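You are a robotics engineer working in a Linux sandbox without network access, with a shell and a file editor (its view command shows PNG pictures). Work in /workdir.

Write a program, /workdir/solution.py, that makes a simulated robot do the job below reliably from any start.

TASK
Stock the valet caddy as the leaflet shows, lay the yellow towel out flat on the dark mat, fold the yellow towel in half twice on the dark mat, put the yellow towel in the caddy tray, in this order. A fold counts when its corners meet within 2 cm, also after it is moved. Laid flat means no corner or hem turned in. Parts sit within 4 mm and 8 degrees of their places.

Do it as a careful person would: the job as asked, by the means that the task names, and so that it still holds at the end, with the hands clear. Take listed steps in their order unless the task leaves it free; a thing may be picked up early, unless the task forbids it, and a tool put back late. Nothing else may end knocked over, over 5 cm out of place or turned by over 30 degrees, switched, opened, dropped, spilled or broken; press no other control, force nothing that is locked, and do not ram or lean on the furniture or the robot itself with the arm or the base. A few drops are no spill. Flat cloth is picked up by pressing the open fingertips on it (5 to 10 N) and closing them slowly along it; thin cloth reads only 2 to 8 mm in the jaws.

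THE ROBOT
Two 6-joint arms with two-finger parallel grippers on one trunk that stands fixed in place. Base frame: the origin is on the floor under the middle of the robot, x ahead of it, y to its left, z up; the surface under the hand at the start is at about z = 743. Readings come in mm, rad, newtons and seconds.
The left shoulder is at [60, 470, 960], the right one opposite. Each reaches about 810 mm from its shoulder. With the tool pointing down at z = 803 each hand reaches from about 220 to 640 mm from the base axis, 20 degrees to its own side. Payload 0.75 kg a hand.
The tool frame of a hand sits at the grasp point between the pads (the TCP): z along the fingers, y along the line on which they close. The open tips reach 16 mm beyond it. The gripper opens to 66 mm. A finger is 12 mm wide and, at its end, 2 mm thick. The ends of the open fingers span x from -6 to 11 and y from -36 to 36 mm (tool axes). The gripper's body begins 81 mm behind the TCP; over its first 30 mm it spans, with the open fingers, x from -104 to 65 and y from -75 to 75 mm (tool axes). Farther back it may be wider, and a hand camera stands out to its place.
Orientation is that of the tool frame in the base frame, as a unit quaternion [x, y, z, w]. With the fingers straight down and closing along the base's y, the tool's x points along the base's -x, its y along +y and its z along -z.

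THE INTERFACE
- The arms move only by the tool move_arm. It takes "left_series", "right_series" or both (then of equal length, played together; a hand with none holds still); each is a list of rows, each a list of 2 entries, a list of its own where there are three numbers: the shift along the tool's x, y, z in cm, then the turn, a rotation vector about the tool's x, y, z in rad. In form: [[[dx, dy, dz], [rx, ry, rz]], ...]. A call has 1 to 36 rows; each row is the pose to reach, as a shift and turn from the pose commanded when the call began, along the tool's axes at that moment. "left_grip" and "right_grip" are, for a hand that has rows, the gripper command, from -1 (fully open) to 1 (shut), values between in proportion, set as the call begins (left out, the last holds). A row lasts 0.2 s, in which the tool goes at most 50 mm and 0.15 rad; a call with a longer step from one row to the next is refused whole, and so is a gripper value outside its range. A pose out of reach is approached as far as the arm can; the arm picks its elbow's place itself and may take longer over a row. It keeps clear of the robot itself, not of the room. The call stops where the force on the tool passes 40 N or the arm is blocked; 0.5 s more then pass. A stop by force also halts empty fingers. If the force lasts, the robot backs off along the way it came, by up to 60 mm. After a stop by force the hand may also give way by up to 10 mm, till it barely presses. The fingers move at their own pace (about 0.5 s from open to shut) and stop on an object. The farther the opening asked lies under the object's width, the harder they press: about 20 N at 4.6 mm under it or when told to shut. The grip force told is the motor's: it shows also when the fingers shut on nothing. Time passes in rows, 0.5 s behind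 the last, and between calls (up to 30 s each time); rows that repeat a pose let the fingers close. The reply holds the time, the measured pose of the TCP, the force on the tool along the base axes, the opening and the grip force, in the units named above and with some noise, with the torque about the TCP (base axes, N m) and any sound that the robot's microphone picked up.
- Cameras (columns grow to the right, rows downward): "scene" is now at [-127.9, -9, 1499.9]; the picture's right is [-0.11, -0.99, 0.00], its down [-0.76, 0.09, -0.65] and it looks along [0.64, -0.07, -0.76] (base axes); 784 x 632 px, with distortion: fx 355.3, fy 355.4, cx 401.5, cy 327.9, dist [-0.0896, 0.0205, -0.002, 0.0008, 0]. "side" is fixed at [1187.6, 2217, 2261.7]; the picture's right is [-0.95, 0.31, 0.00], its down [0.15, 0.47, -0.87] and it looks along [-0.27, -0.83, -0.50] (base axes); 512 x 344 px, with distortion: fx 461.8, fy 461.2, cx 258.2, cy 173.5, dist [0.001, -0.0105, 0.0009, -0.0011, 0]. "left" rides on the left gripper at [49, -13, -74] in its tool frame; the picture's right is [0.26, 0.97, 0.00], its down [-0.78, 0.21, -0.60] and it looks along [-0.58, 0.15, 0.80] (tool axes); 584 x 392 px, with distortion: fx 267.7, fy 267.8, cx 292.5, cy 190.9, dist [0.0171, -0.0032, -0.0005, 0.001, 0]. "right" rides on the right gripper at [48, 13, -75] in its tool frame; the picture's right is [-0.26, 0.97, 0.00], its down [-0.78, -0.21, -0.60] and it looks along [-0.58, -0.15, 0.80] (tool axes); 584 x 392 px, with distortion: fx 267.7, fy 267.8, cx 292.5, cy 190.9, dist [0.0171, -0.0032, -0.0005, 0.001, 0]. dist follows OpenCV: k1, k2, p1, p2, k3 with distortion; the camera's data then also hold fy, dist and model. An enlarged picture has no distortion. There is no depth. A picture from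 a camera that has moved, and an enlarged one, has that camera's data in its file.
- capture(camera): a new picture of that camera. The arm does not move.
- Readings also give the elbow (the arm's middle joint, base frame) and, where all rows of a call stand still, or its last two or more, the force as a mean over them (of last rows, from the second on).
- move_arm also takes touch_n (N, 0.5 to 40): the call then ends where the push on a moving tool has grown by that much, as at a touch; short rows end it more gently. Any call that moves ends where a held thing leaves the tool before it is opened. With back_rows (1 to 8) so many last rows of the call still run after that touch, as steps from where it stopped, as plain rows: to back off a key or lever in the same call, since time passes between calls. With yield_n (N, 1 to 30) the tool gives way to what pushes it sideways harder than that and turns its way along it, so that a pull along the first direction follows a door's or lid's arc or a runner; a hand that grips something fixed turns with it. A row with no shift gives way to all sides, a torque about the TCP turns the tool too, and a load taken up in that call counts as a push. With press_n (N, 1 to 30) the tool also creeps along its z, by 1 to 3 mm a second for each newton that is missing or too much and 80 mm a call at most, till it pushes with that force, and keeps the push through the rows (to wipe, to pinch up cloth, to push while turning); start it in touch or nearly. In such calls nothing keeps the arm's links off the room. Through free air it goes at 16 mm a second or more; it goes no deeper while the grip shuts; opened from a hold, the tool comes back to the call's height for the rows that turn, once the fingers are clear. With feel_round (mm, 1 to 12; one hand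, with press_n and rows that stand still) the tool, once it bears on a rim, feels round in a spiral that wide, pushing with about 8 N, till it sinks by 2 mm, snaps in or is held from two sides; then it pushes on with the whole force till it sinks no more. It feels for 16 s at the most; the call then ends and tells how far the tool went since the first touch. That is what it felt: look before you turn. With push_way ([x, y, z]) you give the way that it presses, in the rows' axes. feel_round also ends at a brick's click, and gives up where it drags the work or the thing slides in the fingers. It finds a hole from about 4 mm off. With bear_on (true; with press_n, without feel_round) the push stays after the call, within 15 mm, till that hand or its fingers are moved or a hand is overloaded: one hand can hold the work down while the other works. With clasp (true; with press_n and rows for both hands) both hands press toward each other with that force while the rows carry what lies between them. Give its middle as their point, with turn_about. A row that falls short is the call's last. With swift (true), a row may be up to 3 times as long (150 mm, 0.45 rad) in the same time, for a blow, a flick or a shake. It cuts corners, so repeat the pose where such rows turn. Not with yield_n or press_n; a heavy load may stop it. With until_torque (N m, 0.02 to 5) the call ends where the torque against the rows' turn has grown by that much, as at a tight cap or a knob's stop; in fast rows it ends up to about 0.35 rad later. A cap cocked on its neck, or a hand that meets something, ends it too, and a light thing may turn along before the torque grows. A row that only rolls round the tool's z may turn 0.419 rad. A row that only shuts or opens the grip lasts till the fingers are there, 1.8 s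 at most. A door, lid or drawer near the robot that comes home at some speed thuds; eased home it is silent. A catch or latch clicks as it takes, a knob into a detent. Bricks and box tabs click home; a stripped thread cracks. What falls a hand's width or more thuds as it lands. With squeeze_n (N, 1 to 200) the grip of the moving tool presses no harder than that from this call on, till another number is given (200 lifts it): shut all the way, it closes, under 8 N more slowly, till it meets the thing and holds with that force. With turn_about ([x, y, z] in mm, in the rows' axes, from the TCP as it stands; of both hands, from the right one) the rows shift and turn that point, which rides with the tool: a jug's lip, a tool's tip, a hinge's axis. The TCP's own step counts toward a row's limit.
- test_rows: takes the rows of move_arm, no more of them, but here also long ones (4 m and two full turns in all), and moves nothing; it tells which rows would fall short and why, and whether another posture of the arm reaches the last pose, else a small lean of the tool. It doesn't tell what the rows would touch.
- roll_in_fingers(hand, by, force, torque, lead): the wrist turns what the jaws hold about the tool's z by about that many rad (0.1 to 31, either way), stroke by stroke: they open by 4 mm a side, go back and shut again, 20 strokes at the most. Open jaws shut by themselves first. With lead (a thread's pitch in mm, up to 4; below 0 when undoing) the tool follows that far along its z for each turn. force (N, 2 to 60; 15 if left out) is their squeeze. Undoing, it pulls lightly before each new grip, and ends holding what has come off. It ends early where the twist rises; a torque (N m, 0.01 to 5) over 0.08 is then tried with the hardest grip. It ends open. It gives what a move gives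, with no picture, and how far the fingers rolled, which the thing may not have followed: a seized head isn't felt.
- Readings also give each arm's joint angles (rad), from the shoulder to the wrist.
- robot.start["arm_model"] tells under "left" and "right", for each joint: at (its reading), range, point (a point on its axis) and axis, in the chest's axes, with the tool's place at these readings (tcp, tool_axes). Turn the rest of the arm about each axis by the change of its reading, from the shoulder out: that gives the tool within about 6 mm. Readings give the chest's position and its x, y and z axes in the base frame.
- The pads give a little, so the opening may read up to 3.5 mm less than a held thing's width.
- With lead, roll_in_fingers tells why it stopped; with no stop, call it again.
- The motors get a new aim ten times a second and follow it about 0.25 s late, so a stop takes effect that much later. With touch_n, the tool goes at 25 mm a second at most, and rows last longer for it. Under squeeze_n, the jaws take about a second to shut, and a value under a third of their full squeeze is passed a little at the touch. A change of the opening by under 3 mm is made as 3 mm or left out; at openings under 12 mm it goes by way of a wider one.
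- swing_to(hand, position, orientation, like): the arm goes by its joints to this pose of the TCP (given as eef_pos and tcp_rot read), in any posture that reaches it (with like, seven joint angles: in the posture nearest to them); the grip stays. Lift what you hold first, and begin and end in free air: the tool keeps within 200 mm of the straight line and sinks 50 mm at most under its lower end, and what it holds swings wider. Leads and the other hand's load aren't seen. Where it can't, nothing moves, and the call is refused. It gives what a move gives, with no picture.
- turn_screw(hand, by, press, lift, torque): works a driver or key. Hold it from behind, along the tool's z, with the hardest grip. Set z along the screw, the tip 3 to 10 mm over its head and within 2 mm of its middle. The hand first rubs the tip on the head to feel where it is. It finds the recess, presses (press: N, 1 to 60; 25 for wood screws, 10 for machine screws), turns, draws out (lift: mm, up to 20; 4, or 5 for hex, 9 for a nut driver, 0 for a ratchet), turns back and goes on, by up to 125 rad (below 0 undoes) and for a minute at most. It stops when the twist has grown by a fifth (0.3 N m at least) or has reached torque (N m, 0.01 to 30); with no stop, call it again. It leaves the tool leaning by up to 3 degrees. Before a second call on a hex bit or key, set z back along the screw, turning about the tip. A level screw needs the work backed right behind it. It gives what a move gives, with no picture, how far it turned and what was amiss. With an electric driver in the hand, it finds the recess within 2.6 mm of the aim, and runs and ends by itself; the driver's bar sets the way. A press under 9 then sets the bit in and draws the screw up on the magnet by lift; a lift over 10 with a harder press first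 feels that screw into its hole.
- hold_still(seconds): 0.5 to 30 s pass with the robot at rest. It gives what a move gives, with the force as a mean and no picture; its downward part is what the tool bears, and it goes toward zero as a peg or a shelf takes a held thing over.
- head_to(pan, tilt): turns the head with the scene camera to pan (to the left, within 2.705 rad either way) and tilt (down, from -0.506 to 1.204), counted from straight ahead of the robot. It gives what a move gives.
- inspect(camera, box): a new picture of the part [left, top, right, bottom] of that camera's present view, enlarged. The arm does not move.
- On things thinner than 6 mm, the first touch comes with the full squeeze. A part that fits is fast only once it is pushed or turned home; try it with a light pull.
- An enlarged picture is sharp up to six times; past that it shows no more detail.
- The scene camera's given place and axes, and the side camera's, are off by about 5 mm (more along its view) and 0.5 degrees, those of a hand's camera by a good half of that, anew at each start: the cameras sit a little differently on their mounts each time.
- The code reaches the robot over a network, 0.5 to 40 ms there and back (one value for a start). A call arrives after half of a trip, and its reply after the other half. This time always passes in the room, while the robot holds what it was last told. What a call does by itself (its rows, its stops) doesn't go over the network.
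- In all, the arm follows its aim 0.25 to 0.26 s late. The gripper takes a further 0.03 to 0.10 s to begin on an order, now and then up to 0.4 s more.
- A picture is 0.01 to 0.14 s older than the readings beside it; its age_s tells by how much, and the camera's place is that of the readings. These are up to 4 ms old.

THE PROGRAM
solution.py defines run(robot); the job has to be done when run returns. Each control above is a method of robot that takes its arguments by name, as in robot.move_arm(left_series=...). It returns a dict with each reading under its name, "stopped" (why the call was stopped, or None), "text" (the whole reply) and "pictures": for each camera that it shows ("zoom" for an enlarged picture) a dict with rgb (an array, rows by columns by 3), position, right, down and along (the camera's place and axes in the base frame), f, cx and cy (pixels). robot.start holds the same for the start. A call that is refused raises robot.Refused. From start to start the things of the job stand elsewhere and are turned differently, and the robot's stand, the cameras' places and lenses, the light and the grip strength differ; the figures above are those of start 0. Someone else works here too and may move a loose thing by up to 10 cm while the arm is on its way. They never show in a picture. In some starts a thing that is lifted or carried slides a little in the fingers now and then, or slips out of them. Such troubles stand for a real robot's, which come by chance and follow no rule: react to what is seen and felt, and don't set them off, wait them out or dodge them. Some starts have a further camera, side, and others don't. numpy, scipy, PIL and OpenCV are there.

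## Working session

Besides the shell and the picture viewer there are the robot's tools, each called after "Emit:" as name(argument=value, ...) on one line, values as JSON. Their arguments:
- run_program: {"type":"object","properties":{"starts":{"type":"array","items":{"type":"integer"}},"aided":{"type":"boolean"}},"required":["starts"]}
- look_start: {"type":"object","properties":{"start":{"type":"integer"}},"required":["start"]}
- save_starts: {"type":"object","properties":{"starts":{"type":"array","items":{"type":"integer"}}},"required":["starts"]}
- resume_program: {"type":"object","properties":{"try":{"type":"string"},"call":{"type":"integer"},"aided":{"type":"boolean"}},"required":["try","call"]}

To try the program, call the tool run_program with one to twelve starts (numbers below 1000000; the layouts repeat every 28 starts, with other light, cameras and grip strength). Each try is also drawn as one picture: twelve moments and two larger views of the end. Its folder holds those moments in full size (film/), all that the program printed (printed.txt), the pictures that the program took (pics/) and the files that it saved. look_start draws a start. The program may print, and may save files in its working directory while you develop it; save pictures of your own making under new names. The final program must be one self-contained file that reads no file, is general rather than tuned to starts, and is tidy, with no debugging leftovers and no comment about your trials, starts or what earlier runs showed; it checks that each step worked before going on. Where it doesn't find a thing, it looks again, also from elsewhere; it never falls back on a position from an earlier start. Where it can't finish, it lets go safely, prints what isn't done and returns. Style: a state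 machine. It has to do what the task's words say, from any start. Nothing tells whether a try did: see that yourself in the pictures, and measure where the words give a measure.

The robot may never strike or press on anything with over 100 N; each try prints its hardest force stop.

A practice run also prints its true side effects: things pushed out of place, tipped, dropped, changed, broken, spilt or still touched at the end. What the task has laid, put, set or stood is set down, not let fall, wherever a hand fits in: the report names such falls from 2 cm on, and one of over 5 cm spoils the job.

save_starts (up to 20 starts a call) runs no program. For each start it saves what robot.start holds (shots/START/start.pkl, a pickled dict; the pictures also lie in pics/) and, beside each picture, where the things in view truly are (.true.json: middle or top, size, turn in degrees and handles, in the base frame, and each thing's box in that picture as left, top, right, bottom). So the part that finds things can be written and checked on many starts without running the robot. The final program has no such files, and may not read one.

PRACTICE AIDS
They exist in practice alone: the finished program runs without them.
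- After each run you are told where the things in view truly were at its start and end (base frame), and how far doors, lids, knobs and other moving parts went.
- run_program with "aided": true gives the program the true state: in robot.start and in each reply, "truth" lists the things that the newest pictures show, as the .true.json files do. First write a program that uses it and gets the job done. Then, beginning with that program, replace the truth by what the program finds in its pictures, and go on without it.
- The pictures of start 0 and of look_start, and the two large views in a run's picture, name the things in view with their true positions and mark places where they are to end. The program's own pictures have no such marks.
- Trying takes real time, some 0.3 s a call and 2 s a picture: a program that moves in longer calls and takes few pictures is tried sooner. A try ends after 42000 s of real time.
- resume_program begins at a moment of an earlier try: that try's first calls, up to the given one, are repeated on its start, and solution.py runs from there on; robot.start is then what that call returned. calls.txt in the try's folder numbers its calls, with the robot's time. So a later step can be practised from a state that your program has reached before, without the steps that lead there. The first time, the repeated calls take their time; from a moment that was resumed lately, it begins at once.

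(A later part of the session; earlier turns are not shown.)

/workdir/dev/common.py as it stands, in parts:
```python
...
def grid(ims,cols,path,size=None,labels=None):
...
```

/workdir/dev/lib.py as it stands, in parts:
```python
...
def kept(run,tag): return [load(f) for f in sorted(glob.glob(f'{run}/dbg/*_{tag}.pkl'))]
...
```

```bash
cd /workdir; cat src/30_calibration.py | sed -n 95,140p; grep -n "white" runs/151_start547/log.txt | cut -c1-260 | head -40; grep -n "def pick_up" -A45 src/50_handling.py
```

```text
    for arm in rig.arms:
        arm.offsets, arm.mount, mat = unpack(values, arm)
    seen = {arm: sum(len(side) for (own, _), (_, side) in zip(shots, matches) if own is arm)
            for arm in rig.arms}
    if min(seen.values()) < 200:
        return mat, math.inf
    return mat, float(np.median(np.abs(misfits(values, matches))))


BENCH_TINT = np.array([1.03, 1.0, 0.87])


def balance_white(arm, mat, views):
    """Sets a camera's gains so that the bench around the mat shows in its true tint."""
    around = plan_grid(-MAT_HALF - 30, MAT_HALF + 31, 5.0).reshape(-1, 2)
    points = at(mat.world(around[(np.abs(around) - MAT_HALF).max(1) > 12]), BENCH_Z)
    colours = np.vstack([view.sample(view.rgb, points[view.sees(points)]) for view in views])
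    colours = colours[(colours.max(1) < 250) & (colours[:, 1] > np.percentile(colours[:, 1], 30))]
    gains = BENCH_TINT / np.median(colours / colours[:, 1:2], 0)
    arm.gains = arm.gains * gains / gains.min()
    trace('gains', arm.name, arm.gains)  # dev


# Looks at the mat for the left hand, mirrored for the right: the bearing off the mat as seen
# from the shoulder, the distance, the height, the roll, and the lean outward and to the left.
SURVEY = [(-0.2, 590, 1060, 2.0, 0.4, 0.0), (-0.1, 460, 1040, 0.5, -0.1, -0.3),
          (-0.1, 460, 990, 0.5, -0.4, 0.3), (-0.1, 590, 980, -0.1, 0.7, 0.0),
          (0.3, 320, 1060, -0.5, 0.5, -0.5), (0.5, 410, 980, -1.6, -0.2, -0.2),
          (0.4, 410, 980, -2.0, 0.2, -0.1), (0.2, 350, 1040, -2.6, 0.8, 0.3)]


def survey(rig, arm, middle, stretch=1.0):
    """Looks at the mat from many sides; returns pairs of arm and view."""
    shots = []
    for swing, distance, z, roll, outward, sideways in SURVEY:
        azimuth = arm.azimuth(middle) + arm.side * swing
        way = heading(azimuth)
        place = Place(at(arm.shoulder[:2] + stretch * distance * way, z), azimuth + arm.side * roll,
                      outward * way + arm.side * sideways * across(way))
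        if arm.reaches(place):
            rig.go({arm: place}, opening=FULL_OPENING, pause=2)
            shots.append((arm, rig.look(arm)))
    rig.rest(arm)
    return shots


16:[52 85s 91r] parts [blue,[492.7,422.1],1.01] [orange,[261.7,209.1],0.99] [red,[321.7,284.1],0.56] [black,[381.7,419.1],0.86] [white,[255.7,182.1],0.66] [green,[252.7,395.1],0.73] [purple,[249.7,269.1],0.77]
136:[191 301s 299r] white seen 0.62 [12.0,-27.0] None
144:[203 316s 314r] parts [black,[381.7,419.1],0.83] [white,[312.7,149.1],0.61] [green,[252.7,395.1],0.74] [purple,[249.7,269.1],0.77]
145:[211 332s 330r] parts [black,[381.7,419.1],0.83] [white,[312.7,149.1],0.41] [green,[252.7,395.1],0.74] [purple,[249.7,269.1],0.77]
146:[220 348s 345r] parts [black,[381.7,419.1],0.83] [white,[312.7,149.1],0.41] [green,[252.7,395.1],0.74] [purple,[249.7,269.1],0.77]
152:[223 358s 353r] white seen 0.60 [-3.0,18.0] None
160:[235 376s 370r] parts [black,[381.7,419.1],0.86] [white,[324.7,182.1],0.60] [green,[249.7,395.1],0.70] [purple,[249.7,269.1],0.77]
161:[244 400s 391r] parts [black,[381.7,419.1],0.79] [white,[318.7,149.1],0.37] [green,[252.7,395.1],0.71] [purple,[249.7,269.1],0.75]
162:[253 418s 408r] parts [black,[381.7,419.1],0.79] [white,[297.7,-492.9],0.38] [green,[252.7,395.1],0.71] [purple,[249.7,269.1],0.75]
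280:[389 629s 605r] white seen 0.40 [-9.0,-6.0] None
288:[401 649s 624r] parts [white,[288.7,149.1],0.61]
289:[409 670s 643r] parts [white,[288.7,149.1],0.34]
290:[418 693s 662r] parts [white,[210.7,155.1],0.32]
296:[430 701s 669r] white seen 0.34 [-3.0,69.0] None
304:[442 728s 692r] parts [white,[330.7,194.1],0.60]
305:[450 749s 708r] parts [white,[213.7,-204.9],0.36]
306:[459 773s 727r] parts [white,[273.7,-492.9],0.31]
313:[461 777s 731r] white seen 0.41 [60.0,24.0] None
321:[474 807s 755r] parts [white,[288.7,149.1],0.60]
322:[482 824s 769r] parts [white,[288.7,149.1],0.34]
323:[492 852s 792r] parts [white,[297.7,-492.9],0.41]
330:[494 855s 795r] white seen 0.41 [-9.0,-6.0] None
338:[509 896s 826r] parts [white,[354.7,194.1],0.25]
339:[517 918s 845r] parts [white,[204.7,-330.9],0.41]
340:[527 950s 874r] parts [white,[306.7,134.1],0.34]
346:[530 959s 882r] white seen 0.61 [9.0,18.0] None
354:[542 972s 897r] parts [white,[225.7,194.1],0.13]
355:[550 983s 908r] parts [white,[330.7,122.1],0.36]
356:[559 994s 920r] parts [white,[330.7,122.1],0.36]
362:[562 1000s 926r] white seen 0.60 [-12.0,27.0] [-12.3,20.4,0.0]
364:[564 1002s 928r] white seen 0.63 [-3.0,12.0] None
372:[576 1016s 944r] parts [white,[285.7,149.1],0.60]
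373:[584 1030s 957r] parts [white,[327.7,128.1],0.29]
374:[593 1045s 969r] parts [white,[327.7,128.1],0.29]
378:[602 1061s 983r] parts [white,[354.7,167.1],0.61]
379:[611 1086s 1004r] parts [white,[210.7,-321.9],0.33]
380:[620 1103s 1018r] parts [white,[297.7,-528.9],0.44]
387:[622 1107s 1021r] white seen 0.34 [21.0,78.0] None
395:[635 1130s 1041r] parts [white,[285.7,146.1],0.57]
396:[643 1151s 1057r] parts [white,[210.7,-399.9],0.35]
130:def pick_up(rig, arm, part, foot, loads, standing):
131-    """Takes an upright part, after a close look for it, and lifts it a little."""
132-    for _ in range(3):
133-        load, place = best_grip(rig, arm, loads, foot, standing)
134-        hover = arm.within_reach(place.at_height(HOVER_Z))
135-        rig.travel(arm, hover, height=HOVER_Z + 30, opening=load.opening, pause=2)
136-        view = rig.look(arm)
137-        xy, sure = find_parts([view], [part], foot[:2] - 110, foot[:2] + 110)[part]
138-        keep('hover', view, part=part.name, foot=foot)  # dev
139-        least = 0.18 if length(xy - foot[:2]) < 10 else 0.35
140-        seen = measure_standing(view, part, at(xy, foot[2])) if sure > least else None
141-        trace(part.colour, 'seen', sure, xy - foot[:2], None if seen is None else seen - foot)  # dev
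142-        if seen is None:
143-            break
144-        moved, foot = length(seen - foot), seen
145-        if moved < 15:
146-            grasp(rig, arm, part, load.place(foot, place.yaw), foot, UP)
147-            rig.move({arm: arm.load.place(foot + 25 * UP, place.yaw)}, speed=80, pause=1)
148-            return check_load(rig, arm, play=4.0)
149-    raise Trouble(f"the {part.name} is not where it was")
150-
151-
152-def grasp(rig, arm, part, place, foot, axis):
153-    """Comes straight down to a place and shuts the fingers on the part with this foot and axis."""
154-    above = place.at_height(foot[2] + part.shape.height + TIP + 10)
155-    rig.go({arm: above}, speed=80, pause=3)
156-    rig.settle(arm, above, within=2.0)
157-    if rig.move({arm: place}, touch_n=14, pause=2) and arm.place.point[2] > place.point[2] + 8:
158-        rig.go({arm: above}, speed=80)
159-        raise Trouble("the fingers met something on the way down")
160-    rig.settle(arm, place, within=2.0, tries=2)
161-    rig.stay([arm], 3, opening=0.0)
162-    up = axis @ arm.place.axes
163-    arm.load = Load(part, arm.place.local(foot) * [1, 0, 1], math.atan2(-up[0], -up[2]))
164-    trace('  shut', arm.width, arm.place.local(foot), up * 1000)  # dev
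165-
166-
167-def lying_grips(rig, part, foot, way, spot, standing):
168-    """The hands and places at which a bottle that lies along a way can be taken to be stood on a spot.
169-    The more a hand leans toward the foot, the less it has to lean once the bottle is upright."""
170-    for tilt, sense, arm in itertools.product((0.7, 0.6, 0.5, 0.4, 0.3), (1, -1), rig.arms):
171-        load, azimuth = Load.planned(part, sense * (math.pi / 2 - tilt)), arm.azimuth(foot)
172-        place = Place(foot + at(part.shape.grip * way, 4.0), azimuth + wrap(bearing(sense * way) - azimuth), -tilt * way)
173-        if (load.pitch > -1.05 and clearance(place, FULL_OPENING, standing) > 5
174-                and arm.reaches(place, place.at_height(HOVER_Z)) and any(ranked_grips(arm, [load], spot, standing))):
175-            yield arm, place
```

```bash
cd /workdir; cat dev/lib.py; cat dev/vhover.py; grep -n "def keep" -A25 dev/hooks.py; grep -h "gains" runs/1[45]*/log.txt | awk '{print $NF}' | sort | uniq -c | sort -rn | awk '{print $2}' | tr '\n' ' ' | cut -c1-2500
```

```text
"""offline access to the program's code and to kept data"""
import glob,pickle,sys,os,json
import numpy as np, cv2
sys.path.insert(0,'/workdir/dev')
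from common import truth,start,loadpic,grid
np.set_printoptions(linewidth=200,suppress=True,precision=2)
def trace(*a): pass
def keep(*a,**k): pass
for _f in sorted(glob.glob('/workdir/src/*.py')): exec(compile(open(_f).read(),_f,'exec'),globals())
def unpack(o):
    if isinstance(o,tuple) and len(o)==2 and isinstance(o[0],str):
        if o[0]=='View':
            v=View.__new__(View); v.__dict__.update(o[1]); v.rgb=cv2.imdecode(v.rgb,1); v.free=cv2.imdecode(v.free,0)>0; return v
        if o[0] in('Frame','Place'): return globals()[o[0]](**o[1])
    if isinstance(o,list): return [unpack(x) for x in o]
    if isinstance(o,dict): return {k:unpack(x) for k,x in o.items()}
    return o
def load(f): return unpack(pickle.load(open(f,'rb')))
def kept(run,tag): return [load(f) for f in sorted(glob.glob(f'{run}/dbg/*_{tag}.pkl'))]
def calls(run):
    out=[]; f=open(run+'/calls.pkl','rb')
    while True:
        try: out.append(pickle.load(f))
        except Exception: return out
def runs(n): return sorted(glob.glob(f'/workdir/runs/{n:03d}_*'),key=lambda r:int(r.split('start')[-1].split('_')[0]) if r.split('start')[-1].split('_')[0].isdigit() else 0)
class FakeRobot:
    def __init__(s,st): s.start=st
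from lib import *
ims=[];lab=[]
for n in map(int,sys.argv[1].split(',')):
  for r in runs(n):
    out=[]
    for k in kept(r,'hover'):
        part=[p for p in PARTS if p.name==k['part']][0]; v=k['obj']; foot=k['foot']
        xy,sure=find_parts([v],[part],foot[:2]-110,foot[:2]+110)[part]
        f=measure_standing(v,part,at(xy,foot[2]))
        out.append('%s%s'%(part.colour[:3],None if f is None else np.round((f-foot)[:2]).astype(int).tolist()))
        if part.colour in sys.argv[2] and f is not None:
            im=cv2.resize(v.rgb,None,fx=3,fy=3); im=(255*(im/255.)**0.6).astype(np.uint8)
            E=v.project(part_edges(part.shape,f,UP,v.origin)[:,0])*3+1
            for u in E: cv2.circle(im,(int(u[0]),int(u[1])),1,(0,255,0),-1)
            c=np.clip(E.mean(0).astype(int),170,[im.shape[1]-170,im.shape[0]-170]); ims.append(im[c[1]-170:c[1]+170,c[0]-130:c[0]+130]); lab.append(f"{r[-7:]} {k['n']}")
    print(r[-10:],' '.join(out).replace(', ',','))
grid(ims,7,'/workdir/view/a.png',labels=lab)
27:def keep(tag,obj=None,**kw):
28-    """saves views (as png + pickle) or other objects"""
29-    s=Dev.cur; s.k+=1; base=f'dbg/{s.k:03d}_{tag}'
30-    def pack(o):
31-        if isinstance(o,View):
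32-            d=dict(o.__dict__); d['rgb']=cv2.imencode('.png',o.rgb)[1]; d['free']=cv2.imencode('.png',o.free.astype(np.uint8))[1]
33-            return ('View',{k:v for k,v in d.items() if k in('rgb','free','origin','axes','lens','distortion','size','joints','eye')})
34-        if isinstance(o,(Frame,Place)): return (type(o).__name__,dict(o.__dict__))
35-        if isinstance(o,Arm): return o.name
36-        if isinstance(o,(list,tuple)): return [pack(x) for x in o]
37-        if isinstance(o,dict): return {pack(k):pack(x) for k,x in o.items()}
38-        return o
39-    _pickle.dump(dict(obj=pack(obj),truth=dict(s.T),n=s.n,**pack(kw)),open(base+'.pkl','wb'))
40-def refresh_truth():
41-    s=Dev.cur; s.capture(camera='scene'); return s.T
42-def snap(tag,c,h):
43-    """scene zoom for my own eyes"""
44-    s=Dev.cur; v=View(s.start['pictures']['scene']) if 'scene' in s.start['pictures'] else getattr(s,'_sv',None) if '_sv' in s.__dict__ else None
45-    if v is None: v=s._sv=View(s.capture(camera='scene')['pictures']['scene'])
46-    P=np.array([[c[0]+a*h[0],c[1]+b*h[1],c[2]+e*h[2]] for a in (-1,1) for b in (-1,1) for e in (-1,1)])
47-    uv=v.project(P); lo=np.maximum(uv.min(0),0); hi=np.minimum(uv.max(0),[783,631])
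48-    z=View(s.inspect(camera='scene',box=[int(lo[0]),int(lo[1]),int(hi[0]),int(hi[1])])['pictures']['zoom']); keep(tag,z); return z
49-def guarded(fn):
50-    def run(robot):
51-        d=Dev(robot)
52-        try: fn(d)
[1.0,1.02,1.05] [1.0,1.01,1.01] [1.01,1.0,1.0] [1.01,1.01,1.0] [1.0,1.01,1.02] [1.02,1.02,1.0] [1.0,1.02,1.04] [1.0,1.02,1.03] [1.0,1.01,1.0] [1.0,1.01,1.03] [1.0,1.0,1.0] [1.04,1.01,1.0] [1.01,1.0,1.01] [1.0,1.04,1.09] [1.0,1.04,1.08] [1.0,1.03,1.06] [1.0,1.03,1.03] [1.0,1.02,1.01] [1.0,1.0,1.04] [1.0,1.0,1.02] [1.0,1.0,1.01] [nan,nan,nan] [1.12,1.05,1.0] [1.1,1.03,1.0] [1.08,1.05,1.0] [1.08,1.03,1.0] [1.08,1.02,1.0] [1.07,1.04,1.0] [1.06,1.02,1.0] [1.05,1.02,1.0] [1.05,1.01,1.0] [1.04,1.02,1.0] [1.04,1.0,1.0] [1.03,1.0,1.0] [1.03,1.0,1.01] [1.02,1.01,1.0] [1.02,1.0,1.0] [1.02,1.0,1.02] [1.02,1.0,1.01] [1.01,1.0,1.02] [1.0,1.09,1.15] [1.0,1.08,1.13] [1.0,1.05,1.09] [1.0,1.05,1.08] [1.0,1.05,1.07] [1.0,1.04,1.06] [1.0,1.03,1.07] [1.0,1.03,1.05] [1.0,1.03,1.04] [1.0,1.03,1.01] [1.0,1.02,1.0] [1.0,1.02,1.06] [1.0,1.0,1.03] 
```

```bash
cd /workdir/dev; cat > v7.py <<'E'
from lib import *
r='/workdir/runs/151_start547'
k=kept(r,'items')[0]
print(k['truth'].keys() if isinstance(k['truth'],dict) else 0)
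for n,t in k['truth'].items():
    if 'stick' in n or 'bottle' in n: print(n,t)
ims=[v.rgb for v in k['obj']]
h=kept(r,'hover'); ims+= [h[0]['obj'].rgb,h[2]['obj'].rgb]
grid(ims,3,'/workdir/view/a.png')
E
python3 v7.py | cut -c1-250; sed -n 1,60p ../src/20_arm.py | head -5; grep -n "gains" ../src/*.py
```

```text
dict_keys(['valet caddy', 'glass cleaner bottle', 'wax bottle', 'wheel cleaner bottle', 'touch-up paint stick', 'lacquer stick', 'door seal stick', 'lock oil stick', 'yellow towel', 'dark mat', 'caddy tray', 'valet leaflet'])
glass cleaner bottle {'name': 'glass cleaner bottle', 'centre': [493.0, 423.0, 800.0], 'size': [42.0, 42.0, 120.0], 'yaw': -175.0, 'tilt': 0, 'foot_top_z': [740.0, 860.0]}
wax bottle {'name': 'wax bottle', 'centre': [258.0, 208.0, 800.0], 'size': [42.0, 42.0, 120.0], 'yaw': -178.0, 'tilt': 0, 'foot_top_z': [740.0, 860.0]}
wheel cleaner bottle {'name': 'wheel cleaner bottle', 'centre': [324.0, 286.0, 800.0], 'size': [42.0, 42.0, 120.0], 'yaw': -118.0, 'tilt': 0, 'foot_top_z': [740.0, 860.0]}
touch-up paint stick {'name': 'touch-up paint stick', 'centre': [380.0, 418.0, 782.0], 'size': [25.0, 25.0, 85.0], 'yaw': 24.0, 'tilt': 0, 'foot_top_z': [740.0, 825.0]}
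lacquer stick {'name': 'lacquer stick', 'centre': [352.0, 176.0, 782.0], 'size': [25.0, 25.0, 85.0], 'yaw': 148.0, 'tilt': 0, 'foot_top_z': [740.0, 825.0]}
door seal stick {'name': 'door seal stick', 'centre': [249.0, 396.0, 782.0], 'size': [25.0, 25.0, 85.0], 'yaw': -96.0, 'tilt': 0, 'foot_top_z': [740.0, 825.0]}
lock oil stick {'name': 'lock oil stick', 'centre': [246.0, 268.0, 782.0], 'size': [25.0, 25.0, 85.0], 'yaw': 90.0, 'tilt': 0, 'foot_top_z': [740.0, 825.0]}
# ---------------------------------------------------------------- the arms

class Arm:
    """One arm's kinematics, with its calibrated joint offsets and its joints' friction."""

../src/20_arm.py:25:        self.gains = np.ones(3)         # the camera's white balance
../src/20_arm.py:333:        view.rgb = cv2.transform(view.rgb, np.diag(arm.gains))
../src/30_calibration.py:108:    """Sets a camera's gains so that the bench around the mat shows in its true tint."""
../src/30_calibration.py:113:    gains = BENCH_TINT / np.median(colours / colours[:, 1:2], 0)
../src/30_calibration.py:114:    arm.gains = arm.gains * gains / gains.min()
../src/30_calibration.py:115:    trace('gains', arm.name, arm.gains)  # dev
../src/70_cloth.py:125:    """Holds the cloth down with one fingertip while the other sweeps its edge up against it;
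```

View /workdir/view/a.png

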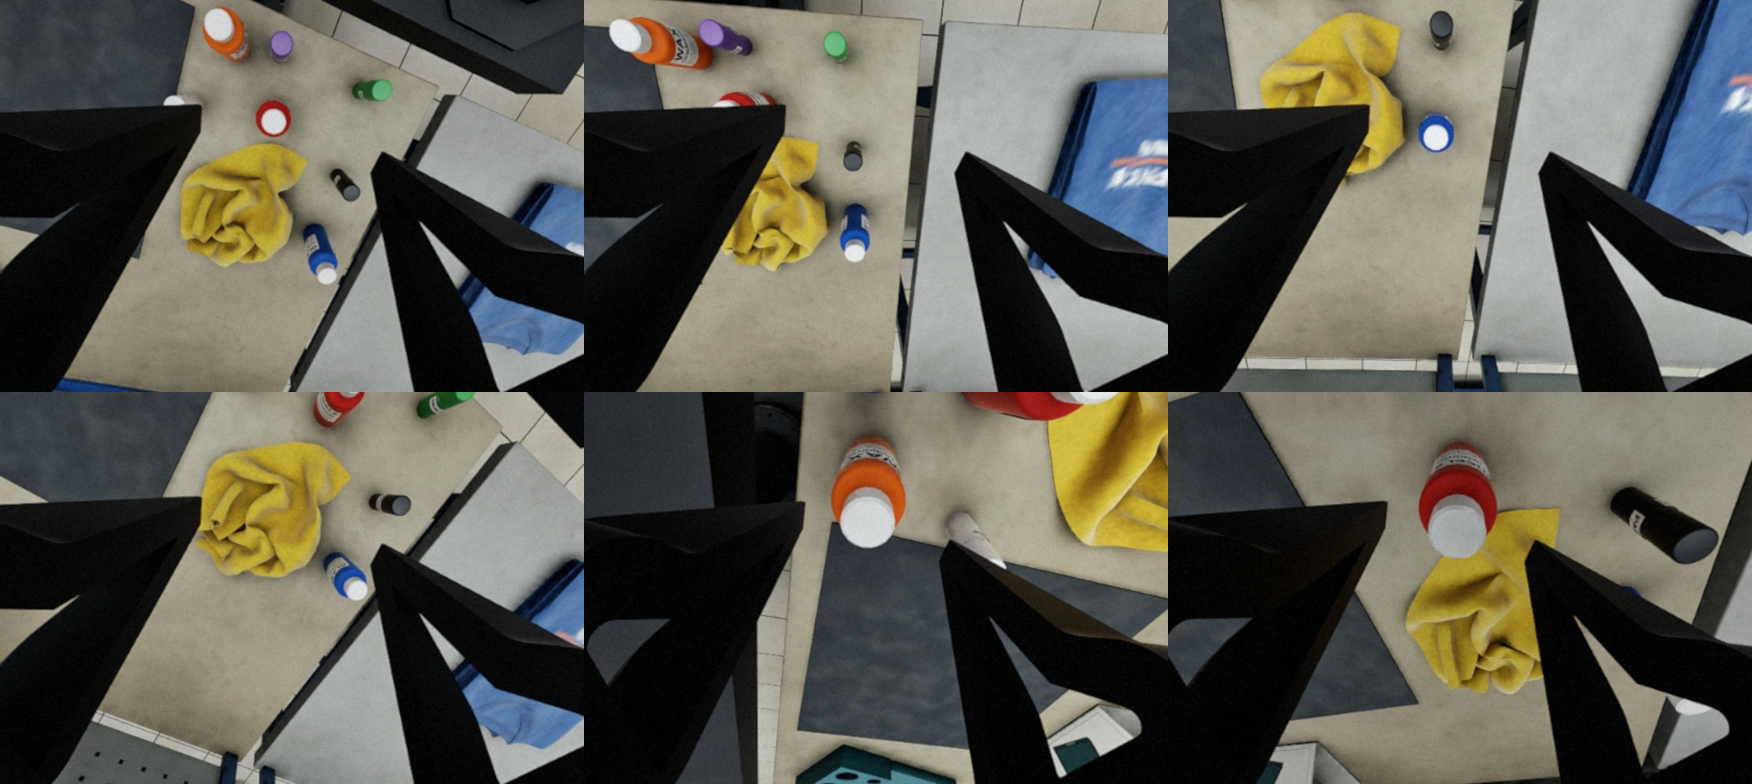

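```bash
cd /workdir; cat src/90_towel_job.py
```

```text
EASY_REACH = np.array([428.0, 0.0])         # both hands reach the near and far hem of a towel that lies here
FOLDING = [(190, 170), (146, 110), (118, 92)]    # the fingertips' way: short of the other end, and height
RIDGE_OPENING = 50.0
MOST_PULLS = 6                              # at corners and hems, each time that the towel has been laid
TRAY_OFFSET = np.array([0.0, 16.0])         # the folded towel is drawn so far beyond the tray's middle
STRIP = np.tile([WHOLE, HALF], 2)
ASIDE = 0.52                                # the left hand's tilt that makes room for the right


class Job(Stocking):
    """The further states, which spread, fold and stow the towel."""

    def __init__(self, robot):
        super().__init__(robot)
        self.towel = None       # its outline as last seen
        self.left_at = None     # where it was last put down
        self.shunned = None     # a point at which it has no corner to be taken
        self.layered = False    # whether its corners may lie on one another
        self.turns = {}         # for each hand that holds a corner, the yaw at which to lay it
        self.lip = False        # whether its far hem was left standing up
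        self.inset = HEM_INSET  # how far from its corners that hem was held
        self.creep = STILL      # the way in which its top layer has crept as it was drawn into the tray
        self.tended = []        # the strokes and pulls at it since it was laid
        self.spreads = 0        # how often it has been spread since it was opened out

    def free_near(self, spot, room=SIDE / 2 + 92):
        """The point nearest to a spot that leaves some room between itself and the stocked caddy."""
        return np.array([spot[0], max([spot[1]] + [foot[1] + room for _, foot in self.standing()])])

    def on_mat_near(self, spot):
        """The like, for the middle of the towel when it is to lie wholly on the mat."""
        play = MAT_HALF - SIDE / 2 - [9, 12]
        return np.clip(self.free_near(spot), self.mat.origin - play, self.mat.origin + play)

    def on_mat(self, outline):
        return bool(np.all(np.abs(self.mat.local(outline.border)) < MAT_HALF + 4 * FRINGE))

    def seek_towel(self):
        spots = [self.left_at] * (self.left_at is not None) + list(self.mat.world([[100, 370], [0, 0], [0, -400]]))
        for spot in spots:
            self.towel = scan(self.rig, self.rig.arms, spot, 430 if self.towel else 330)
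            if len(self.towel.border):
                self.left_at = self.towel.middle
                return self.towel
        raise Trouble("the towel is not to be seen")

    def find_towel(self):
        """Looks at the towel and decides what it needs next."""
        for arm in self.rig.arms:
            arm.obstacles = self.standing()
        outline = self.seek_towel()
        towel('scan')  # dev
        if abs(outline.box()[0].yaw) > 0.5 or not outline.measures(WHOLE, 60, 25, 90):
            return State.DRAW_OUT
        flat, lipped = outline.is_flat(), self.lip and outline.measures(WHOLE, 32, 12, 24)
        placed = abs(outline.box()[0].yaw) < 0.2 and self.on_mat(outline)
        if placed and flat:
            return State.FOLD_ONCE
        if lipped:
            return State.TURN_BACK
        if not flat and set(outline.blunt_corners()) - set(self.tended):
            return State.STROKE
        if not flat and len(self.tended) < MOST_PULLS and any(self.stretchings()):
            return State.STRETCH
        if placed and outline.is_flat(ease=5.0):
            return State.FOLD_ONCE
        return State.SPREAD if outline.flaw(*NEAR_HEM) < 40 and self.spreads < 3 else State.DRAW_OUT

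    def corner_pinch(self, arm, corner, inward, along, turn, laid_yaw, slide=STILL):
        """The place at which to pinch near a corner, so that the hand has about the laid yaw
        once it has made a turn."""
        middle = corner + (FLAP + PINCH_OPENING / 2) * inward + HEM_INSET * along
        return pinch_place(arm, middle, inward, self.level_at(middle) + 1.5, laid_yaw - turn, stroke=slide)

    def draw_out(self):
        """Hangs the towel from its best corner and draws it out along the bench."""
        rig, (left, right) = self.rig, self.rig.arms
        inner, scale = (self.towel.middle, 40) if self.shunned is None else (self.shunned, 8)
        for corner in sorted(self.towel.corners(), key=lambda corner: corner.flaw - length(corner.point - inner) / scale):
            along, inward = sorted(corner.ways, key=lambda way: way @ across(corner.inward))
            turn = wrap(-math.pi / 4 - bearing(inward))
            slides = [-45 * along - 25 * inward, -45 * along, -70 * inward] * self.layered + [STILL]
            pinches = ((self.corner_pinch(left, corner.point, inward, along, turn, -0.7 * math.pi, slide), slide) for slide in slides)
            place, slide = next(((place, slide) for place, slide in pinches if place), (None, None))
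            if place:
                break
        else:
            return self.fetch()
        trace('corner', corner.point, corner.flaw, corner.parts, place.yaw, turn, 'slide', slide)  # dev
        rig.rest(right)
        self.shunned = place.tip[:2]
        if not pinch(rig, left, place, slide):
            raise Trouble("the fingers did not catch the towel")
        drop = math.sqrt(2) * SIDE - 40
        start = np.array([max(self.mat.origin[0] - 120, 325), max(self.mat.origin[1] - 170, -160)])
        yaw = min(place.yaw + turn + 2 * math.pi * np.arange(-1, 2), key=lambda yaw: abs(yaw + 0.7))
        self.left_at, self.shunned, self.spreads = np.array([start[0], 180.0]), None, 0
        lead(rig, {left: [at(place.tip[:2] + 50 * corner.inward, MAT_Z + drop + 25)]}, speed=160)
        lead(rig, {left: [at(start, MAT_Z + drop + 25)]}, {left: yaw}, pause=4)
        lead(rig, {left: [[start[0], y, MAT_Z + z] for y, z in ((start[1] + 100, drop - 40), (290, 50), (350, 25))]})
        towel('kite')  # dev
        return State.DOUBLE

    def fetch(self):
        """Brings a towel whose corners the left hand does not reach to the middle."""
        rig, outline = self.rig, self.towel
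        points = outline.border + 35 * unit(outline.middle - outline.border)
        arm = min(rig.arms, key=lambda arm: length(outline.middle - arm.shoulder[:2]))
        middle = min([outline.middle, *points], key=lambda point: max(length(point - arm.shoulder[:2]), 580))
        rig.rest(rig.other(arm))
        places = [pinch_place(arm, middle, across(heading(yaw)), CLOTH_Z + 8, yaw)
                  for yaw in arm.azimuth(middle) + np.arange(-2.4, 2.5, 0.4)]
        if not pinch(rig, arm, max(filter(None, places), default=None,
                                   key=lambda place: clearance(place, PINCH_OPENING, self.standing()))):
            raise Trouble("the fingers did not catch the towel")
        self.lay_down([arm])
        return State.FIND_TOWEL

    def double(self):
        """Takes the towel's trailing corner with the other hand and lays the towel down
        doubled, so that a corner next to the first one stands out on top."""
        rig, (left, right) = self.rig, self.rig.arms
        held = left.place.tip[:2]
        outline = glance(rig, right, held - 1.15 * SIDE * LEFTWARD)
        tip = outline.border[length(outline.border - held).argmax()]
        near = outline.border[length(outline.border - tip) < 80]
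        inward = unit(unit(near - tip).sum(0))
        trace('tip', tip, length(tip - held), inward, [(c.point, c.flaw) for c in outline.corners()[:1]])  # dev
        self.layered = bool(length(tip - held) < 1.05 * SIDE)
        if self.layered:
            raise Trouble("the towel is not held by a corner")
        for middle, way in ((tip + 56 * inward - 13 * across(inward), inward), (tip + 35 * inward, across(inward))):
            if pinch(rig, right, pinch_place(right, middle, way, self.level_at(middle) + 1.5, 0.3)):
                break
        else:
            raise Trouble("the fingers did not catch the towel")
        drop, width = 0.72 * SIDE, span(rig) - 2
        end = np.array([DECK_X + drop + 125, max(self.mat.origin[1] + 55, -90)])
        track = laying(end, AHEAD, drop, 70.0, 24.0)
        lifted = at(between_hands(rig) - 50 * LEFTWARD, track[0, 2])
        self.left_at = end - 80 * AHEAD
        lead(rig, abreast(rig, [lifted, track[0] + [45, 10, 0]], width),
             {right: right.place.yaw + wrap(math.pi / 2 - bearing(inward))})
        width = tauten(rig, 365.0)
        lead(rig, abreast(rig, track[:1], width), pause=3)
        towel('hang1')  # dev
        lead(rig, abreast(rig, track[1:], width), speed=110)
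        unpinch(rig, {right: -LEFTWARD})
        towel('triangle')  # dev
        return State.TAKE_SECOND

    def take_second(self):
        """Takes the corner next to the one that the left hand holds."""
        rig, (left, right) = self.rig, self.rig.arms
        held = left.place.tip[:2]
        outline = glance(rig, right, held - [0.65 * SIDE, 0.65 * SIDE])
        corners = [corner for corner in outline.corners() if 0.72 < length(corner.point - held) / SIDE < 1.06]
        trace('second', [(c.point, c.flaw, length(c.point - held)) for c in corners[:2]])  # dev
        if not corners or corners[0].flaw > 8:
            raise Trouble("no second corner of the towel stands out")
        corner = corners[0]
        along, inward = sorted(corner.ways, key=lambda way: -way @ (held - corner.point))
        turn = -bearing(inward)
        place, laid_yaw = self.corner_pinch(right, corner.point, inward, along, turn, math.pi / 2), left.place.yaw + math.pi / 4
        if length(corner.point - held) < 270:
            lead(rig, {left: [left.place.tip + 10 * UP]}, tilts={left: 0.5}, speed=10)
        if not pinch(rig, right, place):
            raise Trouble("the fingers did not catch the towel")
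        self.turns = {left: laid_yaw, right: place.yaw + turn}
        return State.OPEN_OUT

    def open_out(self):
        """Lifts the towel by the two corners and lays it out toward the robot."""
        rig, middle = self.rig, self.on_mat_near(EASY_REACH - 25 * LEFTWARD)
        track = laying(middle - (SIDE / 2 - 42 - FLAP) * AHEAD, -AHEAD, SIDE - 47 - FLAP, 60.0, 23.0)
        top, width = track[0, 2], min(span(rig), SIDE - 2 * HEM_INSET - 20)
        way = unit((rig.left.place.tip - rig.right.place.tip)[:2])
        self.left_at = middle
        lead(rig, abreast(rig, [at(between_hands(rig) + 60 * AHEAD, top)], width, way))
        lead(rig, abreast(rig, [at(middle, top)], width), self.turns)
        width = tauten(rig, SIDE - HEM_INSET)
        lead(rig, abreast(rig, track[:1], width), pause=4)
        lead(rig, abreast(rig, track[1:], width), speed=110)
        towel('laid2'); trace('span', span(rig), width)  # dev
        unpinch(rig, {arm: -AHEAD + 0.25 * arm.side * LEFTWARD for arm in rig.arms})
        self.tended, self.lip = [], False
        return State.FIND_TOWEL

    def stroke(self):
        """Strokes out a corner that is turned in."""
        number = min(set(self.towel.blunt_corners()) - set(self.tended))
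        arm = self.rig.left if number in LEFT_HEM else self.rig.right
        corner, outwards = self.towel.corner(number)
        self.tended.append(number)
        trace('HEM stroke', number, self.towel.depth(corner))  # dev
        self.rig.rest(self.rig.other(arm))
        stroke_out(self.rig, arm, corner, unit(outwards.sum(0)), self.level_at(corner) + LAYER)
        return State.FIND_TOWEL

    def pulls(self, hem):
        """The ways to take the slack out of a hem, the best first: for each hand a spot and a stroke.
        One hand hardly reaches the hem on the other's side, so it may only hold the cloth down."""
        (ends, outward), (short, hollow) = self.towel.ends(hem), self.towel.slack(hem)
        ways = unit(ends - ends[::-1])
        runs = (0.5 - 0.4 * ways @ AHEAD) * short + 0.7 * hollow + 3       # pleats lie near, where the towel was held
        yield "both ends", zip(self.rig.arms, ends, runs[:, None] * ways + 3 * outward)
        if hem in (LEFT_HEM, RIGHT_HEM):
            order = 1 if hem == LEFT_HEM else -1
            arms, (far, near), way = self.rig.arms[::order], ends[::order], order * ways[0]
            if hollow > 8:
                yield "far end", zip(arms, (far, near + 20 * way), ((runs.sum() - 3) * way + 3 * outward, STILL))
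            for aside in (50, 0, -50) * bool(short > 8):
                pin = self.towel.middle + 70 * way + aside * outward
                yield "near end", zip(arms, (near, pin), (-(short + 4) * way + 3 * outward, STILL))

    def stretchings(self):
        """The pulls at slack hems that are in reach and have not been tried yet, the worst hem first."""
        slacks = {hem: self.towel.slack(hem) for hem in (LEFT_HEM, NEAR_HEM, RIGHT_HEM, FAR_HEM)}
        trace('slacks', *slacks.items())  # dev
        for hem in sorted((hem for hem in slacks if slacks[hem].sum() > 10), key=lambda hem: -slacks[hem] @ [1, 2]):
            for kind, pull in self.pulls(hem):
                if (hem, kind) not in self.tended:
                    drags = {arm: (pull_place(arm, at(spot, self.level_at(spot) + LAYER), stroke), stroke)
                             for arm, spot, stroke in pull}
                    if all(place for place, _ in drags.values()):
                        yield (hem, kind), drags

    def stretch(self):
        """Draws the ends of a hem apart, which opens pleats and pulls out what is tucked in between them."""
        pull, drags = next(self.stretchings())
        trace('HEM', *pull, *[stroke for _, stroke in drags.values()])  # dev
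        self.tended.append(pull)
        pull_apart(self.rig, drags)
        return State.FIND_TOWEL

    def turn_over(self, hem, depths, middle, pitch):
        """Takes a hem with one fingertip of each hand standing so deep within it, the first depth
        that catches it, and lays the towel out around a middle with that hem on the other side.
        Returns where the fingertips are to let go."""
        rig, way, grasps = self.rig, AHEAD if hem == NEAR_HEM else -AHEAD, []
        corners, inward = self.towel.hem(*hem)
        spots = {arm: corner + FRINGE * inward + self.inset * unit(other - corner)
                 for arm, corner, other in zip(rig.arms, corners, corners[::-1])}

        def place(arm, depth):
            held = spots[arm] + depth * inward
            return scoop_place(arm, held, np.sign(depth) * inward, self.level_at(held), int(depth > 0), -arm.side * math.pi / 2)

        reached = {arm: [depth for depth in depths if place(arm, depth)] or depths for arm in rig.arms}
        hover(rig, {arm: place(arm, reached[arm][0]) for arm in rig.arms}, SCOOP_OPENING)
        for arm in rig.arms:
            for depth in reached[arm]:
                scoop(rig, arm, place(arm, depth), np.sign(depth) * inward)
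                trace('ERR hem', arm.name, depth, arm.width)  # dev
                if has_cloth(arm):
                    grasps.append(max(depth, 16.0))
< truncated lines 257-280 >
...turn_back(self):
        """Turns the towel over onto the mat by the lip, which bends the crease out of it."""
        middle, self.lip = self.on_mat_near(EASY_REACH + [12, 0]), False
        room = middle[0] - SIDE / 2 - DECK_X
        self.turn_over(FAR_HEM, [-8.0, HEM_GRASP], middle, 0.3 if room > 110 else 0.05)
        let_lie(self.rig, dict.fromkeys(self.rig.arms, -AHEAD), 20.0)
        return State.FIND_TOWEL

    def fold_once(self):
        """Pinches the towel up along its middle, so that its halves fall together, and lays it
        down with its ends near and far and its open side to the right."""
        rig, corners = self.rig, self.towel.quad()
        near_end = max(DECK_X + 105, self.mat.origin[0] - MAT_HALF[0] + 25)
        end = self.free_near([near_end + SIDE / 2, max(-40, self.mat.origin[1] - 50)], 244.0).clip(None, [math.inf, 0])
        sides = corners[:2].mean(0), corners[2:].mean(0)
        line = unit(sides[0] - sides[1])
        c = towel('before'); Dev.before = c; trace('ERR true', corners.mean(0) - c[:, :2].mean(0))  # dev
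        track, tilts = skimming(end, LEFTWARD, SIDE / 2 - 14), {rig.left: 0.25, rig.right: 0.0}
        pinch_together(rig, {arm: pinch_place(arm, side - arm.side * 50 * line, across(line), CLOTH_Z, -math.pi / 2, 1.2 * tilts[arm])
                             for arm, side in zip(rig.arms, sides)}, RIDGE_OPENING)
        self.left_at, self.shunned, self.layered = end - SIDE / 6 * LEFTWARD, end, True
        width = hoist(rig, STILL, at(end - 60 * LEFTWARD, track[0, 2] + 10), wrap(math.pi - bearing(line)), tilts)
        lead(rig, abreast(rig, track[:1], width, -AHEAD), tilts=tilts, speed=80, pause=3)
        towel('hung'); trace('ERR end', end, rig.left.place.tip, rig.right.place.tip); jaws(rig, rig.left); jaws(rig, rig.right)  # dev
        lead(rig, abreast(rig, track[1:], width, -AHEAD), tilts=tilts, speed=80)
        towel('fold1')  # dev
        let_lie(rig, dict.fromkeys(rig.arms, 0.5 * LEFTWARD))
        self.withdraw()
        return State.MATCH_ONCE

    def match_once(self):
        """Lays the upper half's edge on the lower half's at both ends. It creeps ahead as the hand
        presses on the far end, and is drawn back at the near one."""
        rig = self.rig
        rig.rest(rig.left)
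        trace('FOLD turned', fold_dist(towel('turned')))  # dev
        if not self.seek_towel().measures(STRIP, 45, 25, 35):
            raise Trouble("the first fold is not even")
        rig.rest(rig.left)
        for number, out, back in ((FAR_RIGHT, 3.0, 0.0), (NEAR_RIGHT, 1.5, 3.5)):
            outwards = self.towel.corner(number)[1]
            side, end = sorted(outwards, key=lambda way: way @ LEFTWARD)
            corner = self.towel.outermost(side + end) - 9 * side
            match_edges(rig, rig.right, corner, outwards, MAT_Z + 2 * LAYER, side[None], np.zeros(1), out * side + back * end)
            towel('swept')  # dev
        if not self.seek_towel().measures(STRIP, 45, 25, 35):
            raise Trouble("the first fold is not even")
        return State.FOLD_AGAIN

    def take_end(self):
        """Scoops up both layers of the folded towel's near end; returns how far each hand holds it
        from its corner, inward and to the left."""
        rig, (left, right), offsets = self.rig, self.rig.arms, {}
        corners, inward = self.towel.hem(*NEAR_HEM)
        corners = dict(zip(rig.arms, corners))

        def place(arm, attempt=0):
            inset, tilt, dip = (-20, ASIDE, 0.02) if arm is left else (24, 0.0, 0.0)
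            grasp = END_GRASP + 4 * attempt
            held = corners[arm] + (FRINGE + grasp) * inward + inset * across(inward)
            return scoop_place(arm, held, inward, MAT_Z, 2, -math.pi / 2, tilt, grasp, dip + 0.04 * attempt)

        hover(rig, {arm: place(arm) for arm in rig.arms}, SCOOP_OPENING)
        for arm, both, most in ((right, 2.25, 7.0), (left, 1.2, 20.0)):     # the jaws' gap with both layers, and with a wad
            for attempt, least in enumerate((both, 1.2, 1.2, 1.2)):
                held = scoop(rig, arm, place(arm, attempt), inward, END_GRASP + 4 * attempt)
                trace('ERR scooped', arm.name, arm.width)  # dev
                if least < arm.width < most:
                    break
            if not has_cloth(arm):
                raise Trouble("the fingers did not catch the towel's end")
            offsets[arm] = Frame(corners[arm], bearing(inward)).local(held)
        return offsets

    def fold_again(self):
        """Lifts the near end and draws it back till the far one is in easy reach; then lays it on that one."""
        rig, (left, right), corners = self.rig, self.rig.arms, self.towel.quad()
        way = unit(np.array([1, -1, -1, 1]) @ corners)
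        offsets = self.take_end()
        width, line = 0.99 * span(rig), unit((left.place.tip - right.place.tip)[:2])
        ahead = max(EASY_REACH[0], self.mat.origin[0] - 42) - between_hands(rig)[0]
        far_end = Frame(between_hands(rig) + ahead * way, bearing(way))
        track = [at(far_end.world([-back, 0]), MAT_Z + height) for back, height in [(ahead - 10, 70)] + FOLDING]
        self.left_at, self.shunned = far_end.world([-SIDE / 4, 0]), far_end.world([-SIDE / 2, SIDE / 4])
        towel('held'); trace('ERR held', *offsets.values(), [arm.width for arm in rig.arms])  # dev
        lead(rig, abreast(rig, track[:2], width, line), tilts={left: ASIDE}, speed=90, pause=2)
        towel('pulled')  # dev
        guess = far_end.world([25, -width / 2 - offsets[right][1]])
        for tilt, stops in ((-0.22, track[2:]), (-0.36, [track[-1] + at(20 * across(way), 0.0)]), (-0.02, track[-1:])):
            lead(rig, abreast(rig, stops, width, line), tilts={left: ASIDE, right: tilt}, speed=90, pause=3)
            view = rig.look(right)
            under = Outline([view], guess, 200).corner_near(guess, [-way, across(way)])
            keep('lower', view, guess=guess, side=-1); trace('ERR lower', guess, under)  # dev
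            if under is not None:
                break
        else:
            raise Trouble("the towel's far end is not to be seen")
        spot = Frame(under, far_end.yaw).world(offsets[right] * [-1, 1])
        ends = {arm: at(spot + shift, MAT_Z + 4 * LAYER + 7)
                for arm, shift in ((right, 0), (left, (offsets[right] - offsets[left])[0] * way + width * across(way)))}
        yaw = far_end.yaw - math.pi / 2

        def room(leans):
            place = Place(np.zeros(3), yaw, leans[1] * heading(yaw) - leans[0] * way).with_tip(ends[right])
            return min(7.0, clearance(right.within_reach(place).with_tip(ends[right]), SCOOP_OPENING, right.obstacles))

        pitch, shy = max(itertools.product((0.6, 0.4, 0.2, 0.0), (0.0, 0.07, 0.14)), key=room)
        trace('shy', (pitch, shy))  # dev
        lead(rig, {arm: [end + at(-75 * way, 58.0), end + at(-45 * way, 30.0), end + 6 * UP] for arm, end in ends.items()},
             dict.fromkeys(ends, yaw), {left: ASIDE + shy, right: shy}, {right: -pitch * way}, speed=70, pause=2)
        for _ in range(2):
            rig.go({arm: arm.place.with_tip(end) for arm, end in ends.items()}, speed=30, pause=2)
        towel('placed'); trace('ERR tips', *[arm.place.tip - end for arm, end in ends.items()])  # dev
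        let_lie(rig, dict.fromkeys(ends, way))
        self.withdraw()
        return State.SMOOTH

    def smooth(self):
        """Strokes the top corner flat."""
        rig = self.rig
        if not self.seek_towel().measures(HALF, 35, 35, 40):
            raise Trouble("the second fold is not even")
        trace('FRAME', self.towel.box()[0].yaw); trace('FOLD rough', fold_dist(towel('rough')))  # dev
        rig.rest(rig.left)
        corner, outwards = self.towel.corner(FAR_RIGHT)
        stroke_out(rig, rig.right, corner, unit([2, 1] @ outwards), MAT_Z + 4 * LAYER)
        towel('smoothed')  # dev
        return State.CHECK_FOLDS

    def check_folds(self):
        outline = self.seek_towel()
        trace('FRAME', self.towel.box()[0].yaw, self.on_mat(outline)); trace('FOLD2', fold_dist(towel('fold2')))  # dev
        if not outline.is_stacked(FAR_RIGHT, 120):
            raise Trouble("the folded towel's corners do not meet")
        return State.STOW

    def withdraw(self):
        """Raises both hands and parts them."""
        self.rig.go({arm: arm.within_reach(arm.place.at_height(HOVER_Z).shifted([-20, 90 * arm.side, 0]))
                     for arm in self.rig.arms})

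    def stowings(self, held, inward):
        """The ways to take the folded towel at a point and draw it over a rim squarely into the tray,
        the best first: the hand's first and last place and the way in which it goes to the last."""
        arm, packet = self.rig.right, Frame(self.towel.quad().mean(0), bearing(inward) - math.pi / 2)
        for quarters, roll in itertools.product((2, 3, 1), (-math.pi / 2, math.pi / 2)):
            grip = scoop_place(arm, held, inward, MAT_Z, 4, roll, grasp=STACK_GRASP)
            laid = Frame(self.caddy.world(TRAY_MIDDLE), self.caddy.yaw + quarters * math.pi / 2)
            end, way = laid.world(packet.local(held) - TRAY_OFFSET), -across(heading(laid.yaw))
            corners_hidden = abs(wrap(laid.yaw - 2.1 - arm.azimuth(end))) > 2.5
            if grip is None or corners_hidden or over_rim(end, way)[0, 0] < DECK_X + 45:
                continue
            yaw = arm.azimuth(end) + wrap(grip.yaw + laid.yaw - packet.yaw - arm.azimuth(end))
            last = Place(np.zeros(3), yaw, grip.tilt * heading(yaw)).with_tip(at(end, TRAY_Z + 14))
            gap = min(clearance(place, SCOOP_OPENING, arm.obstacles) for place in (last, last.shifted(at(8 * way, 20.0))))
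            if gap > 5 and abs(yaw - arm.azimuth(end)) < 2.2 and arm.reaches(last, last.shifted(at(25 * way, 30.0))):
                trace('LAID', quarters, roll, laid.yaw - packet.yaw + self.towel.box()[0].yaw, 0, 0)  # dev
                yield grip, last, way

    def stow(self):
        """Takes the folded towel by the crease that wraps all its layers and draws it over the rim into the tray."""
        rig, arm = self.rig, self.rig.right
        rig.rest(rig.left)
        self.locate_caddy()
        corners, inward = self.towel.hem(*NEAR_HEM)
        place, last, way = next(self.stowings(np.mean(corners, 0) + STACK_GRASP * inward, inward), [None] * 3)
        if place is None:
            raise Trouble("the folded towel or the tray is out of reach")
        held = scoop(rig, arm, place, inward, STACK_GRASP)
        if not has_cloth(arm):
            raise Trouble("the fingers did not catch the folded towel")
        trace('FOLD held', fold_dist(towel('held3')), arm.width, place.tilt); hanging(rig, arm, 0)  # dev
        drop, tilts, self.creep = STACK_DROP, {arm: place.tilt}, way + across(way)
        track = over_rim(last.tip[:2], way)
        high = HOLE_Z + BOTTLE.height + drop + 45
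        self.left_at, self.shunned = self.caddy.world(TRAY_MIDDLE), track[-1, :2] - SIDE / 4 * across(way)
        lead(rig, {arm: [at(held + 20 * inward, MAT_Z + 0.5 * drop), at(held + 0.6 * drop * inward, MAT_Z + drop),
                         at(held + 0.6 * drop * inward, high)]}, tilts=tilts, speed=90)
        hanging(rig, arm, 60)  # dev
        lead(rig, {arm: [at(track[0], high)]}, {arm: last.yaw}, tilts, speed=100)
        hanging(rig, arm, 60)  # dev
        lead(rig, {arm: track[:1]}, tilts=tilts, pause=3)
        lead(rig, {arm: track[1:]}, tilts=tilts, speed=70)
        trace('FOLD in', fold_dist(towel('in'))); jaws(rig, arm)  # dev
        let_lie(rig, {arm: 0.45 * way})
        return State.MATCH_AGAIN

    def scan_tray(self):
        """Looks at the towel in the tray; returns the number of the corner at which its layers end."""
        self.towel = scan(self.rig, [self.rig.right], self.left_at, 330)
        if not self.towel.measures(HALF, 45, 35, 50):
            raise Trouble("the towel does not lie folded in the tray")
        return length(self.towel.quad() - self.shunned).argmax()

    def match_again(self):
        """Lays the top corner, which creeps as the towel is moved, on the others again."""
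        number = self.scan_tray()
        c = towel('tray'); trace('TRAY', self.caddy.local(self.towel.middle) - TRAY_MIDDLE, fold_dist(c))  # dev
        outwards = self.towel.corner(number)[1]
        corner, senses = self.towel.outermost(outwards.sum(0)), np.where(outwards @ self.creep > 0.5, -1, 1)
        match_edges(self.rig, self.rig.right, corner, outwards, TRAY_Z + 4 * LAYER, outwards, senses, 2.5 * outwards.sum(0))
        self.creep = STILL
        return State.CHECK_TRAY

    def check_tray(self):
        number = self.scan_tray()
        trace('FINAL', fold_dist(towel('tidied')))  # dev
        if not self.towel.is_stacked(number, 55):
            raise Trouble("the towel's corners do not meet in the tray")
        return State.DONE

    def lay_down(self, holders):
        """Puts down the towel, however it hangs from the hands, where both reach it."""
        rig = self.rig
        if len(holders) == 2 and span(rig) < 200:
            rig.stay([holders.pop()], 3, opening=SCOOP_OPENING)
        for arm in set(rig.arms) - set(holders):
            rig.rest(arm)
        drop = SIDE if len(holders) == 2 else 1.3 * SIDE
        yaws = {arm: np.clip(arm.place.yaw, *arm.azimuth(EASY_REACH) + np.array([-2.0, 2.0])) for arm in holders}
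        width = min(span(rig), SIDE - 2 * HEM_INSET) * (len(holders) - 1)
        track = np.array([at(EASY_REACH + [x, 0], MAT_Z + z) for x, z in ((170, drop + 30), (150, 0.8 * drop), (-110, 15))])
        self.left_at, self.shunned = EASY_REACH, track[-1, :2]
        lead(rig, {arm: [at(arm.place.tip, track[0, 2]), *abreast(rig, track, width)[arm]] for arm in holders}, yaws)
        let_lie(rig, {arm: -AHEAD for arm in holders})

    def let_go(self):
        """Puts down whatever the hands hold."""
        super().let_go()
        holders = [arm for arm in self.rig.arms if has_cloth(arm)]
        if any(arm.place.tip[2] > MAT_Z + 45 for arm in holders):
            self.lay_down(holders)
        elif holders:
            self.shunned = holders[0].place.tip[:2]
            let_lie(self.rig, {arm: STILL for arm in holders})

    def recover(self):
        """Lets go with care; failing that, lowers the hands that hold the towel where they are and opens them."""
        for _ in range(2):
            with suppress(Trouble):
                return self.let_go()
        for arm in self.rig.arms:
            if not arm.load:
                with suppress(Trouble):
                    self.rig.move({arm: arm.within_reach(arm.place.at_height(min(arm.place.point[2], HOVER_Z)))}, speed=60)
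                with suppress(Trouble):
                    self.rig.stay([arm], 3, opening=SCOOP_OPENING)

    def stand_clear(self):
        for arm in self.rig.arms:
            with suppress(Trouble):
                self.rig.rest(arm)
```

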